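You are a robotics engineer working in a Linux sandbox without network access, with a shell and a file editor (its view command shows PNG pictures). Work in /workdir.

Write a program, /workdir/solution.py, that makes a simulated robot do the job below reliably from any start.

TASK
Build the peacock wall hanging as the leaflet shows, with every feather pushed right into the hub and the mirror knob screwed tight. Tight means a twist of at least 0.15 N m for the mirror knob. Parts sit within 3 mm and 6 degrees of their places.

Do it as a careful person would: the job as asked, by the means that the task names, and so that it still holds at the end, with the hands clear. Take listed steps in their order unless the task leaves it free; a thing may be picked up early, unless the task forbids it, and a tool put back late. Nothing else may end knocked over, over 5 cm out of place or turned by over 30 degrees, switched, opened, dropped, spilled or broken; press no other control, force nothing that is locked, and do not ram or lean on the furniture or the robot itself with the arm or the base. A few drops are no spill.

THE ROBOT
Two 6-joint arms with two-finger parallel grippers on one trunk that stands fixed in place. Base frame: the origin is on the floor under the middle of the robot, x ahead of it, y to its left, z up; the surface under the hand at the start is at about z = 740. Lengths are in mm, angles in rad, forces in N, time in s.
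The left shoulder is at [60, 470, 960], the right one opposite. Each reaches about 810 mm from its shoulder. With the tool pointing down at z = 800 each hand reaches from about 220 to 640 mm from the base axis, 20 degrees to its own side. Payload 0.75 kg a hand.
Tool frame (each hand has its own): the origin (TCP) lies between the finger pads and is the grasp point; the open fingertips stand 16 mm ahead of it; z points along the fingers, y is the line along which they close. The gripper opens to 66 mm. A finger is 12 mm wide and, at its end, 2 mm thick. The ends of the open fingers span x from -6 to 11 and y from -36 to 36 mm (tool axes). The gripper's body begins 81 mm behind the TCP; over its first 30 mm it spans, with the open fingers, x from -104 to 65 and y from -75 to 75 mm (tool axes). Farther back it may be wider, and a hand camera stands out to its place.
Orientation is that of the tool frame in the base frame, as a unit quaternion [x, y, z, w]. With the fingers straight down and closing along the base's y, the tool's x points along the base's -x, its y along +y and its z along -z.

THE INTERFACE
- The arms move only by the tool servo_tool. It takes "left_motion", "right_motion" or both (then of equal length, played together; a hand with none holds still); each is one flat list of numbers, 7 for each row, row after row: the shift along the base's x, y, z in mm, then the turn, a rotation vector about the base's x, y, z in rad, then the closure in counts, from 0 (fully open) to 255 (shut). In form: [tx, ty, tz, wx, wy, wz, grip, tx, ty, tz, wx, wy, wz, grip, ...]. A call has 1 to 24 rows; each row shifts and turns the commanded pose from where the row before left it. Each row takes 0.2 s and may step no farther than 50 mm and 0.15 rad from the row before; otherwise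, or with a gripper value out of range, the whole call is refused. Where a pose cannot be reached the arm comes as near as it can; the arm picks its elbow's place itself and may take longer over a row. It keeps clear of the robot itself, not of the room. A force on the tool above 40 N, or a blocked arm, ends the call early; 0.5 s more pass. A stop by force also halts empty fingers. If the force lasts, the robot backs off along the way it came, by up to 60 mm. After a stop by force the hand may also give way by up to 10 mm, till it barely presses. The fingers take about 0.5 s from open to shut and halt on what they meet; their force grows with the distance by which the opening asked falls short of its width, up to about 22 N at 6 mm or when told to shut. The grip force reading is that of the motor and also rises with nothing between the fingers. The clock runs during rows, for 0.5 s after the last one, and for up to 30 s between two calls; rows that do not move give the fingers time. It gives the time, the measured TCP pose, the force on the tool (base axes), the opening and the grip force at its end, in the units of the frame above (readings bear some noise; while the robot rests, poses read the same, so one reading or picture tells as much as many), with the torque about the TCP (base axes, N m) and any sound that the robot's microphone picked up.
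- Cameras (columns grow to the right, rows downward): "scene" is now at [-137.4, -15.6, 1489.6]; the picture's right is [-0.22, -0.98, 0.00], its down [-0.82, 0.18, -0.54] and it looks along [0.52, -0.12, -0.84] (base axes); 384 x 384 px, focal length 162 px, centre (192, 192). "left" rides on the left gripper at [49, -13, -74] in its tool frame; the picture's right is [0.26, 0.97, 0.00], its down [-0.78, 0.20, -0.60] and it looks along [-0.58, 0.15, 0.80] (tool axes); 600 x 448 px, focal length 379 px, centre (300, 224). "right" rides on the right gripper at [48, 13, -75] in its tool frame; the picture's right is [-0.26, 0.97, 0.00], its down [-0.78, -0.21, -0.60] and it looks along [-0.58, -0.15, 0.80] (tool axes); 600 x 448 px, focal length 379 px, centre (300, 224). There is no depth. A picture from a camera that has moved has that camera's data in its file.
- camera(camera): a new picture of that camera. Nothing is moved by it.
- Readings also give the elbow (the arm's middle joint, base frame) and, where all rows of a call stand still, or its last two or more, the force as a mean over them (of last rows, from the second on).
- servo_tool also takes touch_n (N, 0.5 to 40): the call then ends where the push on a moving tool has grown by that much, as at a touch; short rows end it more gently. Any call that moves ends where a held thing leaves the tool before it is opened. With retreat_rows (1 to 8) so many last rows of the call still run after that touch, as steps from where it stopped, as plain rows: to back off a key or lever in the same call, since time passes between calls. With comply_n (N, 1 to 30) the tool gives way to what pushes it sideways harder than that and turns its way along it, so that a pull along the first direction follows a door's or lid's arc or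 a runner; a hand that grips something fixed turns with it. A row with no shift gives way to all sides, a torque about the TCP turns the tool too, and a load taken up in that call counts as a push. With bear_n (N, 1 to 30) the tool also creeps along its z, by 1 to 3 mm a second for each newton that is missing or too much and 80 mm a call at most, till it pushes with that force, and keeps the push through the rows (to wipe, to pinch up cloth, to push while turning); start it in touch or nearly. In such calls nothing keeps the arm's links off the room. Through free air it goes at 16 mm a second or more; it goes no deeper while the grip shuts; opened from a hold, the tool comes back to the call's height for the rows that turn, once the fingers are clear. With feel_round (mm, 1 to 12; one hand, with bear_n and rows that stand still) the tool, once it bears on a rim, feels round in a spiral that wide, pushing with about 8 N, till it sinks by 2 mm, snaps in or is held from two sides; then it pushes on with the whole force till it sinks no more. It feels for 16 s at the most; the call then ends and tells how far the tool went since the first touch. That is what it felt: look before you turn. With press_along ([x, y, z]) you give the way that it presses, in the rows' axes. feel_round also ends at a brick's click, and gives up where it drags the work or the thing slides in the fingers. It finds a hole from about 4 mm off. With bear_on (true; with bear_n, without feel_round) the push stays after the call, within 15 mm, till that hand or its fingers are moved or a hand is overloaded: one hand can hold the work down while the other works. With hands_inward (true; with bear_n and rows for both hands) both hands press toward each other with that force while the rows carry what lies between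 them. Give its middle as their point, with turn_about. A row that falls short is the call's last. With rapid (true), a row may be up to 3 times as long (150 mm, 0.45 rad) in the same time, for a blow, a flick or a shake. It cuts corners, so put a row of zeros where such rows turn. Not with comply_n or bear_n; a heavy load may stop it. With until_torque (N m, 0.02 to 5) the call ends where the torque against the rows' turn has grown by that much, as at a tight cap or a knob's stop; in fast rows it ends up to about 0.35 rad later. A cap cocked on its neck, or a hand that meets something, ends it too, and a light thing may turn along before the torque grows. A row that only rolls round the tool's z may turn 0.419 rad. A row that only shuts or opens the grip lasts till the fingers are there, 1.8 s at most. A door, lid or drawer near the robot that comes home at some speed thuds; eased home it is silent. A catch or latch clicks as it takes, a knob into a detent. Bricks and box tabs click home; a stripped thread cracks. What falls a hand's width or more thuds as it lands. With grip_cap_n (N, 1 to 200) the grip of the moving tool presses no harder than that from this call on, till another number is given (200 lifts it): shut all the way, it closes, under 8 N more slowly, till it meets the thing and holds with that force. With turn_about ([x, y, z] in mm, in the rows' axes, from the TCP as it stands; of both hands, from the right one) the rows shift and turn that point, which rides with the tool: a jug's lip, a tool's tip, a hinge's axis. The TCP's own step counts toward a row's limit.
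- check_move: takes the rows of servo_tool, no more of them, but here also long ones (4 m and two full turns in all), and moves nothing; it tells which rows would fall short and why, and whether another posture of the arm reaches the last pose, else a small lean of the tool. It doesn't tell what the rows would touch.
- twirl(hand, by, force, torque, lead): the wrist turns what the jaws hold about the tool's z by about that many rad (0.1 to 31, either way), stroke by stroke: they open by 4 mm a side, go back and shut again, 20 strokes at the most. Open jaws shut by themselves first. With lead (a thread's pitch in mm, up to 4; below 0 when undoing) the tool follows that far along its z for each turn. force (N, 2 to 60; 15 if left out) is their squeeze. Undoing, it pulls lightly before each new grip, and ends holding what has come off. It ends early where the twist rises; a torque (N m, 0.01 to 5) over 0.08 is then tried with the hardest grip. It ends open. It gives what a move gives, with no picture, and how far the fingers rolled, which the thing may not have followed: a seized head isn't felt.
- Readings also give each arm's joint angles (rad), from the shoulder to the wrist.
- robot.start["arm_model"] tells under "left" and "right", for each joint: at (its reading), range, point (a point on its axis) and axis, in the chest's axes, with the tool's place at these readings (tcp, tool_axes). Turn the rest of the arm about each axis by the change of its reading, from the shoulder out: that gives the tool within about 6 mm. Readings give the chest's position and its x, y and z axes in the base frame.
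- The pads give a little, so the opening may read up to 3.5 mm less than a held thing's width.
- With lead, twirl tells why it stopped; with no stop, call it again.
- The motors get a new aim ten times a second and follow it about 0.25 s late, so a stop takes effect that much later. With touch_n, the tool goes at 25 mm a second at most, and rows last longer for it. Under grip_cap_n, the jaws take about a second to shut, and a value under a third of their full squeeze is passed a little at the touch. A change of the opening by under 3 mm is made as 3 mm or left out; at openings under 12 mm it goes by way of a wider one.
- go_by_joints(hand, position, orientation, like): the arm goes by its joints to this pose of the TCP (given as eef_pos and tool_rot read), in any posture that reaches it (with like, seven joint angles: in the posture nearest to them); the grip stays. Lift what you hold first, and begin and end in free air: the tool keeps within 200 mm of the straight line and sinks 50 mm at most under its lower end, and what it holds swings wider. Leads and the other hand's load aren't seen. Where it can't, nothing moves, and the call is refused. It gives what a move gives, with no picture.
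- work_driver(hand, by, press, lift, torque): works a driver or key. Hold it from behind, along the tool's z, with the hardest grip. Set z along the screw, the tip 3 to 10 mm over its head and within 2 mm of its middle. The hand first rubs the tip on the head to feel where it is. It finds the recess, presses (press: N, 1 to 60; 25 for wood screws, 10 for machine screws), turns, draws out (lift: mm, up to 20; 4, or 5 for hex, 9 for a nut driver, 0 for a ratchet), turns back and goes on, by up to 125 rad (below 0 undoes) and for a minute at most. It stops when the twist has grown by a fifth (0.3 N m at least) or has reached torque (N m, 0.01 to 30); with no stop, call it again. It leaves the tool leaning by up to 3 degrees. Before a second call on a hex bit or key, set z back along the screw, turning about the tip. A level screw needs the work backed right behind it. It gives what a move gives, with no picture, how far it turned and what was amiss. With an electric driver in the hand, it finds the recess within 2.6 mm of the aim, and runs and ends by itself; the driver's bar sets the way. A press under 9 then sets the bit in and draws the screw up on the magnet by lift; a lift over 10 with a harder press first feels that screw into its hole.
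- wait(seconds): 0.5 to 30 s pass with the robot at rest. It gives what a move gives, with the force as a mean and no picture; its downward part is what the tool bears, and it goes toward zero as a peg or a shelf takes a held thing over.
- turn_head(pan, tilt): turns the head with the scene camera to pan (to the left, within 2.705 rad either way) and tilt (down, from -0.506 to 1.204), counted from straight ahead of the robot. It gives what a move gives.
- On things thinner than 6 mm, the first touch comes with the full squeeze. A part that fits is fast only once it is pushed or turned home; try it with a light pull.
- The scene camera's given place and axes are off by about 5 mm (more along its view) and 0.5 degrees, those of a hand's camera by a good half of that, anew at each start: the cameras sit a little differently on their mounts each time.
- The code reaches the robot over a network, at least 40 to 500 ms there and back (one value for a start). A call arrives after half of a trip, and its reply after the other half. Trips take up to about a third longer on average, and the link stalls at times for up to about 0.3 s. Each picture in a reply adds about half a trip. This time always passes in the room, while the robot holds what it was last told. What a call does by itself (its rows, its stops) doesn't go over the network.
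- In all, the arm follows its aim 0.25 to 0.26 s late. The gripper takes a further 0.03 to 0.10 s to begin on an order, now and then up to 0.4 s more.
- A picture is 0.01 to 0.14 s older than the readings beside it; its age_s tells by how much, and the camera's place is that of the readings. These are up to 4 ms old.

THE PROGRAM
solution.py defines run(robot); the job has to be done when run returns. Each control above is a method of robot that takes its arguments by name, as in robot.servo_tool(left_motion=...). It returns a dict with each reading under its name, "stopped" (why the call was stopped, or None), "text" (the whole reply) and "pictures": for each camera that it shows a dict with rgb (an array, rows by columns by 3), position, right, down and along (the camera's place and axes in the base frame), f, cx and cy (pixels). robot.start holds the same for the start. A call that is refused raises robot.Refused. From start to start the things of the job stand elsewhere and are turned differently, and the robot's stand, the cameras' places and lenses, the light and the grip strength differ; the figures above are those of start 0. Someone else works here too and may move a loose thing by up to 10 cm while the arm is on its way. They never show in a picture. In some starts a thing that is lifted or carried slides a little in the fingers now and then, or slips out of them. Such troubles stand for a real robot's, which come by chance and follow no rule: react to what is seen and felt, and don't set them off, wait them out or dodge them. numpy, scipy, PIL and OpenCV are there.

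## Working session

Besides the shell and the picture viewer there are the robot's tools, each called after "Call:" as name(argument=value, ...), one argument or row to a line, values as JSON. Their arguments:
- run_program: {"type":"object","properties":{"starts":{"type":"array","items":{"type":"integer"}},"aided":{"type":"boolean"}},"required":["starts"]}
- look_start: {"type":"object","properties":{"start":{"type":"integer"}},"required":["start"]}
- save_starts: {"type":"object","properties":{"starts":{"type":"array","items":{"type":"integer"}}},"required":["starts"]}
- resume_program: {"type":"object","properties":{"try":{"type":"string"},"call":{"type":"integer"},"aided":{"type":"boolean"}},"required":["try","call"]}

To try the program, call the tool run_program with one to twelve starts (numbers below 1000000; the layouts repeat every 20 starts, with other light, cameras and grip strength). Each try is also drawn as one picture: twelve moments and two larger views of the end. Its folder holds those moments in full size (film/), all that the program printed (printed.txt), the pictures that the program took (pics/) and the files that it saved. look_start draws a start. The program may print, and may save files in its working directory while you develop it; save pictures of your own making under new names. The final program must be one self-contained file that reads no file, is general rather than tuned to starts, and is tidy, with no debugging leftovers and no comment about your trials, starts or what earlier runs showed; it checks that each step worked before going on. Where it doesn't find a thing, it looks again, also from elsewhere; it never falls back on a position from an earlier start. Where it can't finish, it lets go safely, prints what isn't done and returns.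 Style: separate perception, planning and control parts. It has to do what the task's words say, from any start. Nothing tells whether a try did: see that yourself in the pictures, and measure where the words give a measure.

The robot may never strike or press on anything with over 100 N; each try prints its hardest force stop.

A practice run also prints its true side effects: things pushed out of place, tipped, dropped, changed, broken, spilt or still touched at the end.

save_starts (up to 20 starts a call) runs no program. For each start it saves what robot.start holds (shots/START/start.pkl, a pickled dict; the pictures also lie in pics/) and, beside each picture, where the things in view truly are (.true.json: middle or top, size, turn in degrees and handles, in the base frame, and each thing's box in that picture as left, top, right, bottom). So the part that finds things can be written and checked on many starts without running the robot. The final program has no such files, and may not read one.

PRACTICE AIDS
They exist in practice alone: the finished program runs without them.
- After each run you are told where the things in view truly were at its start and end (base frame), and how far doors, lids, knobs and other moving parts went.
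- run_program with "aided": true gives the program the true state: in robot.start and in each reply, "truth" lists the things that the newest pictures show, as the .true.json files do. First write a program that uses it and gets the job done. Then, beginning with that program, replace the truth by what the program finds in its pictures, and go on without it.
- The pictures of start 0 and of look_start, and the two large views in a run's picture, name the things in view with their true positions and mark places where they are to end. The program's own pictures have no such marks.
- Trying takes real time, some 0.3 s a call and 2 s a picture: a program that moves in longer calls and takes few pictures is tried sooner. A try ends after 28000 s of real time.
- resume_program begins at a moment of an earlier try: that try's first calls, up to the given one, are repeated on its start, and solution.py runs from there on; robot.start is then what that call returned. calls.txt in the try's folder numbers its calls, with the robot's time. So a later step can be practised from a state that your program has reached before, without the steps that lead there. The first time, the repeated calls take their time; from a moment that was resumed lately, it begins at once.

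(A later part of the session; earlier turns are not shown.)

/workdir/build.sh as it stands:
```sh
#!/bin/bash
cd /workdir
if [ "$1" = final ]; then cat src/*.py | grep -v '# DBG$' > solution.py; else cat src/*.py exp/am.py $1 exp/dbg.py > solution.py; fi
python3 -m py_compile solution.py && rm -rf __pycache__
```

```bash
cd /workdir && ./build.sh && wc -l src/* && cat src/10_geometry.py src/20_models.py
```

```text
   175 src/10_geometry.py
   378 src/20_models.py
   529 src/30_perception.py
   370 src/40_planning.py
   443 src/50_control.py
   275 src/60_job.py
  2170 total
"""Builds the peacock wall hanging: nine feathers, two wings, the body and the mirror knob.

Parts of this file: geometry, models of the things, perception, planning, control, the job.
Lengths are in mm, angles in rad, forces in N. A pose is a 4 x 4 matrix.
"""
from collections import Counter
from copy import copy
from functools import cache, cached_property
from itertools import product

import cv2
import numpy as np
from scipy import fft
from scipy.optimize import linear_sum_assignment
from scipy.spatial.transform import Rotation

# ======================================================================================
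# Geometry
# ======================================================================================

UP = np.array([0.0, 0.0, 1.0])
DEG = np.pi / 180


def rot(vector):
    return cv2.Rodrigues(np.asarray(vector, float))[0]


def rot_x(angle):
    c, s = np.cos(angle), np.sin(angle)
    return np.array([[1, 0, 0], [0, c, -s], [0, s, c]])


def rot_y(angle):
    c, s = np.cos(angle), np.sin(angle)
    return np.array([[c, 0, s], [0, 1, 0], [-s, 0, c]])


def rot_z(angle):
    c, s = np.cos(angle), np.sin(angle)
    return np.array([[c, -s, 0], [s, c, 0], [0, 0, 1]])


def rotvec(matrix):
    return Rotation.from_matrix(matrix[:3, :3]).as_rotvec()


def pose(position=(0, 0, 0), rotation=np.eye(3)):
    result = np.eye(4)
    result[:3, :3] = rotation
    result[:3, 3] = position
    return result


def flat(x, y, z=0.0, yaw=0.0):
    return pose((x, y, z), rot_z(yaw))


def downward(position, yaw):
    """A tool that points down, its camera looking toward yaw."""
    return pose(position, rot_z(yaw) * (-1, 1, -1))


def inverse(frame):
    return pose(-frame[:3, 3] @ frame[:3, :3], frame[:3, :3].T)


def apply(frame, points):
    return np.asarray(points, float) @ frame[:3, :3].T + frame[:3, 3]


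def shifted(frame, by):
    return pose(frame[:3, 3] + by, frame[:3, :3])


def raised(frame, by):
    return shifted(frame, UP * by)


def step_between(a, b):
    """The shift and the turn, in the outer frame's axes, that take pose a to pose b."""
    return np.r_[b[:3, 3] - a[:3, 3], rotvec(b[:3, :3] @ a[:3, :3].T)]


def stepped(frame, step):
    return pose(frame[:3, 3] + step[:3], rot(step[3:]) @ frame[:3, :3])


def yaw_of(frame):
    return np.arctan2(frame[1, 0] - frame[0, 1], frame[0, 0] + frame[1, 1])


def wrap(angle):
    return (angle + np.pi) % (2 * np.pi) - np.pi


def heading(angle):
    return np.array([np.cos(angle), np.sin(angle), 0.0])


def norm(vector):
    return float(np.linalg.norm(vector))


def nearest_rotation(matrix):
    u, _, vt = np.linalg.svd(matrix)
    return u @ vt


def derivative(function, at):
    value = function(at)
    return np.stack([(function(at + 1e-5 * unit) - value) / 1e-5 for unit in np.eye(len(at))], 1)


def joints_of(seven):
    """The six real joints out of the seven that the readings list."""
    return np.asarray(seven, float)[[0, 1, 3, 4, 5, 6]]


class Linkage:
    """Kinematics of one arm: waist, shoulder, elbow and a spherical wrist."""

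    def __init__(self, start, side):
        model = start["arm_model"][side]
        points, at = joints_of(model["point"]), joints_of(model["at"])
        self.sense = np.sign(model["axis"][0][2])
        self.limits = joints_of(model["range"])
        self.shoulder = np.asarray(start["chest position"]) + points[1]
        self.upper = (points[2] - points[1]) @ rot_z(self.sense * at[0]) @ rot_y(at[1]) * [1, 0, 1]
        self.forearm = norm(points[4] - points[2])
        self.hand = norm(model["tcp"] - points[4])

    def polar(self, point):
        """The bearing and the level distance of a point from the shoulder."""
        x, y = (point - self.shoulder)[:2]
        return np.arctan2(y, x), np.hypot(x, y)

    def allows(self, q, margin=0.0):
        return np.all(q > self.limits[:, 0] + margin) and np.all(q < self.limits[:, 1] - margin)

    def chain(self, q):
        """The tool's pose, and the places and axes of the joints."""
        waist = rot_z(self.sense * q[0])
        elbow = self.shoulder + waist @ rot_y(q[1]) @ self.upper
        forearm = waist @ rot_y(q[1] + q[2])
        wrist = elbow + forearm[:, 2] * self.forearm
        rolled = forearm @ rot_z(self.sense * q[3])
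        tool = rolled @ rot_y(q[4]) @ rot_z(self.sense * q[5])
        places = np.array([self.shoulder, self.shoulder, elbow, wrist, wrist, wrist])
        axes = np.array([UP * self.sense, waist[:, 1], waist[:, 1], forearm[:, 2] * self.sense,
                         rolled[:, 1], tool[:, 2] * self.sense])
        return pose(wrist + tool[:, 2] * self.hand, tool), places, axes

    def forward(self, q):
        return self.chain(q)[0]

    def jacobian(self, q):
        tool, places, axes = self.chain(q)
        return np.vstack([np.cross(axes, tool[:3, 3] - places).T, axes.T])

    def solve(self, tool):
        """The elbow-up joint angles for a tool pose, or None if it is too far."""
        x, y, z = tool[:3, 3] - tool[:3, 2] * self.hand - self.shoulder
        a, b, crank = norm(self.upper), self.forearm, np.arctan2(self.upper[0], self.upper[2])
        cosine = (x * x + y * y + z * z - a * a - b * b) / (2 * a * b)
        if abs(cosine) > 1:
            return None
        bend, bearing = np.arccos(cosine), np.arctan2(y, x)
        lift = np.arctan2(np.hypot(x, y), z) - np.arctan2(b * np.sin(bend), a + b * cosine)
        m = (rot_z(bearing) @ rot_y(lift + bend)).T @ tool[:3, :3]
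        return np.array([self.sense * bearing, lift - crank, bend + crank,
                         self.sense * np.arctan2(m[1, 2], m[0, 2]), np.arccos(np.clip(m[2, 2], -1, 1)),
                         self.sense * np.arctan2(m[2, 1], -m[2, 0])])


# ======================================================================================
# Models of the things
# ======================================================================================

COLOURS = dict(
    cream=(225, 212, 178), gold=(192, 152, 60), green=(52, 122, 68), teal=(46, 130, 131),
    purple=(110, 65, 130), pink=(208, 80, 115), yellow=(230, 184, 44), dot=(120, 100, 65),
    dark=(45, 20, 12), grey=(170, 170, 170), orange=(218, 102, 44), blue=(52, 72, 156),
    white=(230, 230, 225), black=(45, 45, 45), mirror=(125, 118, 112), wood=(185, 145, 105),
    straw=(181, 161, 105))

TABLE_Z = 740.0
STAND_FRONT = 178.0
STAND_TOP = 825.0
TRAY_HALF = np.array([155.0, 125.0])
TRAY_FLOOR = 5.0
TRAY_HEIGHT = 12.0
LEAFLET_HALF_WIDTH = 210.0
LEAFLET_HEIGHT = 300.0
LEAFLET_LEAN = 0.3
BOARD_THICKNESS = 10.0
PART_THICKNESS = 10.0
HUB_RADIUS = 51.7
HUB_HEIGHT = 14.6
SLOT_END = 32.0
KNOB_RADIUS = 13.5
KNOB_HEIGHT = 14.0
STUD = np.array([0.0, -12.0])
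STUD_TOP = 43.0
DOWEL = np.array([0.0, 22.0])
DOWEL_TOP = 33.0
WING_PEGS = np.array([[22.0, -6.0], [26.0, -26.0]])
PEG_TOP = 23.6
BARE_SPOTS = [(x * side, y) for x, y in ((45, 124), (114, 66), (130, -42)) for side in (1, -1)]

LONG_FEATHER = dict(
    half=[(0, 2.9), (3.1, 3.5), (61.2, 3.5), (70.3, 8.1), (82.2, 13.1), (87.1, 14.6), (91.3, 15.2),
          (95.1, 14.2), (100, 10.8), (104.5, 5.8), (106, 2.2)],
    colour="green", quill=75,
    eye=[("yellow", 90.1, 12.9, 10.8), ("orange", 89.7, 9.2, 7.7), ("blue", 88.6, 6.0, 4.9)])
SHORT_FEATHER = dict(
    half=[(0, 2.6), (2.8, 3.4), (29, 3.4), (37.6, 7.4), (45.1, 10.5), (49.2, 11.7), (52.7, 12),
          (55.7, 11), (59.1, 8.3), (62.6, 4.3), (64, 1.4)],
    colour="teal", quill=39,
    eye=[("yellow", 51.1, 10.5, 8.7), ("pink", 50.7, 7.5, 6.3), ("blue", 49.6, 4.7, 3.8)])
FEATHER_MARK = 20.55
WING_OUTLINE = [
    (5.5, -5.4), (5.6, -12.7), (7, -19.1), (10, -25.9), (13.8, -30.8), (18.4, -33.8), (24.4, -35.9),
    (33.3, -38.1), (39.1, -39.8), (48.1, -43.5), (53.4, -45), (56.4, -44.6), (57.5, -41.9),
    (56.5, -35.8), (54.2, -27.5), (49.7, -15.7), (45.2, -6.7), (39.5, 1.5), (33.7, 6.6), (28, 9.4),
    (21.2, 11), (15.5, 10.4), (10.8, 7.2), (7, 1.9)]
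WING_STROKES = [
    [(30.3, -1.1), (36.9, -7.7), (43.1, -13.9)], [(32.5, -10.2), (40.4, -16.6), (45.7, -21.9)],
    [(34.4, -19.2), (43.3, -24.8), (48, -29.8)], [(36.5, -28.3), (46.3, -33.2), (50.8, -38)]]
BODY_OUTLINE = [
    (-0.2, -42), (4.3, -40.7), (10.1, -36.1), (15.6, -29.3), (18.4, -22.6), (20.1, -14.1), (19.5, -5.3),
    (17, 3.3), (13.7, 10.8), (9.4, 18.2), (9.2, 28.1), (7.9, 35.6), (4.8, 46.9), (5.3, 49.9),
    (9.3, 54.5), (21.5, 56.8), (22.2, 58.8), (10.6, 63), (7.6, 68.2), (2, 71), (-4.2, 70.3),
    (-9.3, 66.1), (-11, 60.6), (-10, 55.5), (-10.9, 45.3), (-9.2, 38), (-6.8, 28.8), (-6.8, 21.5),
    (-12.5, 12.8), (-16.5, 4.4), (-19.4, -5), (-20, -13.6), (-18.6, -21.8), (-15.1, -29.9),
    (-10, -36.3), (-4.7, -40.5)]
BODY_DOTS = [(2.3, -37.7), (6.3, -34.9), (9.7, -31.4), (12.5, -27.4), (14.5, -22.9), (15.8, -18.2),
             (16.4, -13.4), (16.3, -8.5), (15.4, -3.6), (14, 1), (12.2, 5.6), (10.1, 10)]


def ellipse(centre, a, b=None, start=0, end=360, count=24):
    angles = np.linspace(start, end, count, endpoint=end - start < 360) * DEG
    return np.c_[a * np.cos(angles), (b or a) * np.sin(angles)] + centre


def rectangle(a, b):
    return np.array([(a, -b), (a, b), (-a, b), (-a, -b)], float)


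def slot_angle(slot):
    return (10 + 20 * slot) * DEG


class Prism:
    """An upright solid, kept as a map of the distance from its outline."""
    CELL = 0.5
    BORDER = 24

    def __init__(self, outline, bottom, top):
        self.outline, self.bottom, self.top = np.asarray(outline, float), bottom, top
        self.corner = self.outline.min(0) - self.BORDER
        size = np.ceil((np.ptp(self.outline, axis=0) + 2 * self.BORDER) / self.CELL).astype(int)
        inside = np.zeros(size[::-1], np.uint8)
        corners = np.round(((self.outline - self.corner) / self.CELL - 0.5) * 16).astype(np.int32)
        cv2.fillPoly(inside, [corners], 1, shift=4)
        self.map = self.CELL * (cv2.distanceTransform(1 - inside, cv2.DIST_L2, 5)
                                - cv2.distanceTransform(inside, cv2.DIST_L2, 5))

    def distance(self, points):
        """How far points lie outside of the outline, seen from above; below 0 inside."""
        cells = np.clip((points[..., :2] - self.corner) / self.CELL, 0, np.array(self.map.shape[::-1]) - 1)
        cells = cells.astype(int)
        return self.map[cells[..., 1], cells[..., 0]]


class Shape:
    """What a thing looks like: samples of its edges, coloured patches and solids."""
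    EDGE = np.dtype([("point", float, 3), ("tangent", float, 3), ("contrast", float, 3),
                     ("width", float), ("wall", float)])

    def __init__(self, name, ground="grey"):
        self.name, self.ground = name, ground
        self.edges = np.zeros(0, self.EDGE)
        self.patches = []
        self.solids = []
        self.outline, self.middle, self.round = None, np.zeros(3), False

    def add_edges(self, points, tangents, left, right, width=0.0, wall=0.0):
        """Steps from the colour left to right, or with a width, lines of right on left."""
        edges = np.zeros(len(points), self.EDGE)
        edges["point"], edges["width"], edges["wall"] = points, width, wall
        edges["tangent"] = tangents / np.linalg.norm(tangents, axis=-1, keepdims=True)
        edges["contrast"] = np.log(np.add(COLOURS[right], 12.0) / np.add(COLOURS[left], 12.0))
        self.edges = np.r_[self.edges, edges]

    def add_path(self, corners, z, left, right, closed=False, step=2.5, **style):
        corners = np.c_[corners, np.full(len(corners), z)]
        for a, b in list(zip(corners, np.roll(corners, -1, 0)))[:None if closed else -1]:
            count = max(1, round(norm(b - a) / step))
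            self.add_edges(a + np.outer((np.arange(count) + 0.5) / count, b - a), b - a, left, right, **style)

    def add_oval(self, centre, a, b, z, inner, outer, count=16, **style):
        ring = ellipse((0, 0), a, b, count=count)
        tangents = np.c_[-ring[:, 1] * a / b, ring[:, 0] * b / a, np.zeros(count)]
        self.add_edges(np.c_[ring + centre, np.full(count, z)], tangents, inner, outer, **style)
        self.add_patch(ellipse(centre, a, b), z, inner)

    def add_dots(self, centres, z, ground, colour, width):
        for tangent in np.eye(3)[:2]:
            self.add_edges(np.c_[centres, np.full(len(centres), z)], tangent, ground, colour, width=width)

    def add_patch(self, outline, z, colour):
        self.patches.append((colour, np.c_[outline, np.full(len(outline), z)]))

    def add_solid(self, outline, bottom, top):
        if not self.solids:
            self.outline = np.array(outline, float)
            self.middle = np.r_[(self.outline.min(0) + self.outline.max(0)) / 2, top]
        self.solids.append((Prism(outline, bottom, top), np.eye(4)))

    def add_slab(self, outline, colour, ground="grey"):
        self.add_path(outline, PART_THICKNESS, colour, ground, closed=True, wall=PART_THICKNESS)
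        self.add_patch(outline, PART_THICKNESS, colour)
        self.add_solid(outline, 0, PART_THICKNESS)

    @cached_property
    def rim(self):
        """Points all round the outline, at the level of the origin."""
        ends = zip(self.outline, np.roll(self.outline, -1, 0))
        points = np.vstack([np.linspace(a, b, 1 + int(norm(b - a) / 10), endpoint=False) for a, b in ends])
        return np.c_[points, np.zeros(len(points))]

    def joined(self, other, at, firmly):
        """This shape with another one on it, whose edges count only if it sits there firmly."""
        result = copy(self)
        edges = other.edges[:None if firmly else 0].copy()
        edges["point"], edges["tangent"] = apply(at, edges["point"]), edges["tangent"] @ at[:3, :3].T
        result.edges = np.r_[self.edges, edges]
        result.patches = self.patches + [(colour, apply(at, outline)) for colour, outline in other.patches]
        result.solids = self.solids + [(prism, at @ frame) for prism, frame in other.solids]
        return result


def feather_shape(name, half, colour, quill, eye):
    """Its origin lies under the stem's tip, and x runs to the head."""
    shape, z, half = Shape(name), PART_THICKNESS, np.array(half, float)
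    shape.add_slab(np.r_[half * [1, -1], half[::-1]], colour)
    shape.add_path([(FEATHER_MARK, -3), (FEATHER_MARK, 3)], z, colour, "white", step=2, width=1.2)
    shape.add_path([(23, 0), (quill, 0)], z, colour, "yellow", width=1.0)
    for inner, x, a, b in eye:
        shape.add_oval((x, 0), a, b, z, inner, colour, count=20)
        colour = inner
    return shape


def wing_shape(name, side):
    """Its frame is that of the board when it sits in its place."""
    shape, z, mirror = Shape(name), PART_THICKNESS, np.array([side, 1])
    shape.add_slab((WING_OUTLINE * mirror)[::side], "orange", "straw")
    for stroke in WING_STROKES:
        shape.add_path(stroke * mirror, z, "orange", "yellow", width=1.3)
        shape.add_patch(np.r_[np.add(stroke, 0.4), np.add(stroke, -0.4)[::-1]] * mirror, z, "yellow")
    for peg in WING_PEGS:
        shape.add_oval(peg * mirror, 3.2, 3.2, z, "dark", "orange", count=12)
    return shape


def body_shape():
    """Its frame is that of the board when it sits in its place."""
    shape, z = Shape("body"), PART_THICKNESS
    shape.add_slab(BODY_OUTLINE, "blue")
    for pin in (STUD, DOWEL):
        shape.add_oval(pin, 3.1, 3.1, z, "dark", "blue", count=12)
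    shape.add_oval((2.1, 62.1), 3.5, 3.5, z, "white", "blue", count=10)
    shape.add_path([(-7.5, 38.2), (6.9, 40.1)], z, "blue", "yellow", width=2.0)
    shape.add_path([(11.5, 54.6), (11.5, 63.1)], z, "blue", "yellow")
    shape.add_patch([(11.5, 55), (22, 57), (22, 59), (11.5, 62.6)], z, "yellow")
    shape.add_dots(np.r_[BODY_DOTS, np.multiply(BODY_DOTS, [-1, 1])], z, "blue", "teal", 1.8)
    return shape


def knob_shape():
    shape = Shape("knob")
    shape.round = True
    shape.add_solid(ellipse((0, 0), KNOB_RADIUS), 0, KNOB_HEIGHT)
    shape.add_oval((0, 0), 13.2, 13.2, KNOB_HEIGHT, "gold", "grey", count=36, wall=KNOB_HEIGHT)
    shape.add_oval((0, 0), 8.85, 8.85, KNOB_HEIGHT, "mirror", "gold", count=48)
    return shape


def board_shape():
    """Its origin is the hub's centre on the board's face, and y runs up the middle of the fan."""
    shape = Shape("board", "wood")
    edge = np.r_[ellipse((0, 0), 148, end=180, count=61), [(-148, -50), (-140, -58), (140, -58), (148, -50)]]
    shape.add_solid(edge, -BOARD_THICKNESS, 0)
    shape.add_patch(edge, 0, "cream")
    border = np.r_[[(144.15, -48)], ellipse((0, 0), 144.2, end=180, count=91), [(-144.15, -48)]]
    for line in (border, [(-135, -54.33), (135, -54.33)]):
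        shape.add_path(line, 0, "cream", "purple", step=5, width=2.5)
    for side in (1, -1):
        shape.add_patch(ellipse((111.8 * side, -25.9), 16), 0, "pink")
        shape.add_oval((111.8 * side, -25.9), 4.85, 4.85, 0, "yellow", "cream", count=10)
    hub = np.r_[ellipse((0, 0), HUB_RADIUS, end=180, count=46), [(-35.8, -39.8), (35.8, -39.8)]]
    shape.add_solid(hub, 0, HUB_HEIGHT)
    shape.add_patch(hub, HUB_HEIGHT, "gold")
    shape.add_path(hub[:46], HUB_HEIGHT, "gold", "cream", step=3.5, wall=np.nan)
    shape.add_path(np.roll(hub, -45, 0)[:4], HUB_HEIGHT, "gold", "cream", step=3.5, wall=np.nan)
    for slot in range(9):
        axes, colour = rot_z(slot_angle(slot))[:2, :2].T, "teal" if slot % 2 else "green"
        for line in ([(37.5, -3.43), (50, -3.43)], [(50, 3.43), (37.5, 3.43)], [(36.05, 2.4), (36.05, -2.4)]):
            shape.add_path(line @ axes, HUB_HEIGHT, colour, "gold", step=2)
        shape.add_patch([(36, -3.4), (51.5, -3.4), (51.5, 3.4), (36, 3.4)] @ axes, HUB_HEIGHT, colour)
        shape.add_dots([(57, 0), (63, 0), (69, 0), (75, 0)] @ axes, 0, "cream", "dot", 1.5)
    pins = [(STUD, STUD_TOP), (DOWEL, DOWEL_TOP)]
    for centre, top in pins + [(peg * [side, 1], PEG_TOP) for peg in WING_PEGS for side in (1, -1)]:
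        shape.add_solid(ellipse(centre, 3), HUB_HEIGHT, top)
    return shape


def tray_shape():
    shape, outer, inner = Shape("tray"), rectangle(*TRAY_HALF), rectangle(*TRAY_HALF - 5)
    shape.add_solid(outer, 0, TRAY_FLOOR)
    shape.add_solid(np.r_[outer, outer[:1], inner[:1], inner[::-1]], TRAY_FLOOR, TRAY_HEIGHT)
    shape.add_path(outer, TRAY_HEIGHT, "grey", "wood", closed=True, step=5, wall=TRAY_HEIGHT)
    return shape


def leaflet_shape():
    """A flight of steps round the leaning sheet. Its origin is the middle of its foot, and x runs back."""
    shape = Shape("leaflet")
    for level in np.arange(0, LEAFLET_HEIGHT, 50):
        shape.add_solid(rectangle(100, LEAFLET_HALF_WIDTH) + (100 + level * LEAFLET_LEAN, 0), level, level + 50)
    return shape


def stand_shape():
    shape = Shape("stand")
    shape.add_solid(rectangle(150, 700) + (STAND_FRONT - 150, 0), 0, STAND_TOP)
    return shape


def fingertip_shape(opening):
    """The outlines of both fingers' ends as a hand camera sees them, in the tool frame."""
    shape = Shape("fingers")
    lines = [((12.25, 10.1, -4), (8.1, 2.1, 15.75), np.linspace(0, 0.9, 10)),
             ((8.1, 0, 15.75), (-1.55, -0.15, 15.5), np.linspace(0.15, 0.85, 8)),
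             ((-1.55, -0.15, 15.5), (-8.5, 1.76, -4), np.linspace(0.1, 1.2, 10))]
    for side in (1, -1):
        for a, b, shares in lines:
            a, b = (np.add(end, (0, opening / 2 + 0.08, 0)) * (1, side, 1) for end in (a, b))
            shape.add_edges(a + np.outer(shares, b - a), (b - a) * side, "black", "grey")
    return shape


def finger_corners(opening, side, length=80.0):
    """The corners of one finger's hull up to so far behind its tip, in the tool frame."""
    tip = np.array([(8.1, 0, 15.75), (8.1, 2.1, 15.75), (-1.6, 2.1, 15.5), (-1.6, 0, 15.5)])
    taper = np.array([(0.21, 0, -1), (0.21, 0.41, -1), (-0.36, 0.41, -1), (-0.36, 0.09, -1)])
    return (np.r_[tip, tip + taper * length] + (0, opening / 2, 0)) * (1, side, 1)


@cache
def hand_points(opening):
    """Points all over the fingers, the gripper's body and its camera, in the tool frame."""
    points = [(x, y, z) for x in np.linspace(-104, 75, 6) for y in np.linspace(-75, 75, 5) for z in (-81, -150)]
    points += [(60, y, -70) for y in (-30, 0, 30)]
    for side in (1, -1):
        for length in (0, 3, 6, 9, 14, 20, 30, 45, 62, 80):
            corners = finger_corners(opening, side, length)[4:]
            points += [*corners, *(corners + np.roll(corners, 1, 0)) / 2]
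    return np.array(points)


@cache
def closing_points(opening, width):
    """Points all over the way that the fingers' ends take as they shut on something of a width."""
    points = np.vstack([hand_points(gap) for gap in range(opening, width - 1, -3)])
    return points[points[:, 2] > 0]


FINGERTIP = np.array([3.3, 0.0, 15.7])
SHAPES = {shape.name: shape for shape in (
    board_shape(), tray_shape(), leaflet_shape(), stand_shape(),
    feather_shape("short feather", **SHORT_FEATHER), feather_shape("long feather", **LONG_FEATHER),
    wing_shape("right wing", 1), wing_shape("left wing", -1), body_shape(), knob_shape())}


class Seat:
    """Where a part belongs, in the board's frame. A part without pins slides in along its -x.

    gates are the distances from home at which the part meets the slot's mouth or a pin's top.
    """

    def __init__(self, name, place, pins=(), pin_tops=()):
        self.shape, self.place, self.pins, self.slides = SHAPES[name], place, pins, not pins
        self.entry = np.array([1.0, 0, 0]) if self.slides else UP
        self.gates = [HUB_RADIUS - SLOT_END] if self.slides else [top - place[2, 3] for top in pin_tops]

    def before(self, distance, height=0.0, dip=0.0):
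        """The place that lies this far back on the way in, lifted and with the tip dipped."""
        return self.place @ pose(self.entry * distance + UP * height, rot_y(-dip))

    def miss(self, place):
        """How far a part is from home: back along the way in, beside it, and turned."""
        change = inverse(self.place) @ place
        point = np.zeros(3) if self.slides else self.shape.middle
        shift = apply(change, point) - point
        back = shift @ self.entry
        return back, norm(shift - back * self.entry), 0.0 if self.shape.round else norm(rotvec(change))

    def error(self, place):
        """How far a part is from its place in mm, a turn of 2 degrees counting as 1 mm."""
        back, _, turn = self.miss(place)
        middle = apply(place, self.shape.middle) - apply(self.place, self.shape.middle)
        way = self.place[:3, :3] @ self.entry
        return max(np.hypot(max(back + 0.5 * self.slides, 0), norm(middle - (middle @ way) * way)), turn / DEG / 2)

    def aside(self, place, gate):
        """The level miss, in the board's axes, of the stem's tip or of the holes."""
        point = np.r_[self.pins[gate], 0] if self.pins else np.zeros(3)
        shift = (apply(place, point) - apply(self.place, point)) * (1, 1, 0)
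        way = self.place[:3, :3] @ self.entry
        return shift - (shift @ way) * way

    def has_taken(self, place, gate=0):
        """Whether a part is past a gate."""
        back, beside, turn = self.miss(place)
        return -4 < back < self.gates[gate] - (1 if self.shape.round else 2) and beside < 4 and turn < 0.25


def feather_seats(name, slots):
    return [Seat(name, flat(0, 0, 0, slot_angle(slot)) @ flat(SLOT_END, 0)) for slot in slots]


LEAFLET_STEPS = {
    "the short feathers": feather_seats("short feather", (1, 3, 5, 7)),
    "the long feathers": feather_seats("long feather", (0, 2, 4, 6, 8)),
    "the wings": [Seat(name, flat(0, 0, HUB_HEIGHT), [WING_PEGS.mean(0) * (side, 1)], [PEG_TOP])
                  for name, side in (("right wing", 1), ("left wing", -1))],
    "the body": [Seat("body", flat(0, 0, HUB_HEIGHT + PART_THICKNESS), [STUD, DOWEL], [STUD_TOP, DOWEL_TOP])],
    "the mirror knob": [Seat("knob", flat(*STUD, HUB_HEIGHT + 2 * PART_THICKNESS), [(0, 0)], [STUD_TOP])]}
SEATS = [seat for seats in LEAFLET_STEPS.values() for seat in seats]
KNOB_SEAT = SEATS[-1]


@cache
def board_with(seats):
    shape = SHAPES["board"]
    for seat in seats:
        shape = shape.joined(seat.shape, seat.place, firmly=not seat.slides)
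    return shape
```

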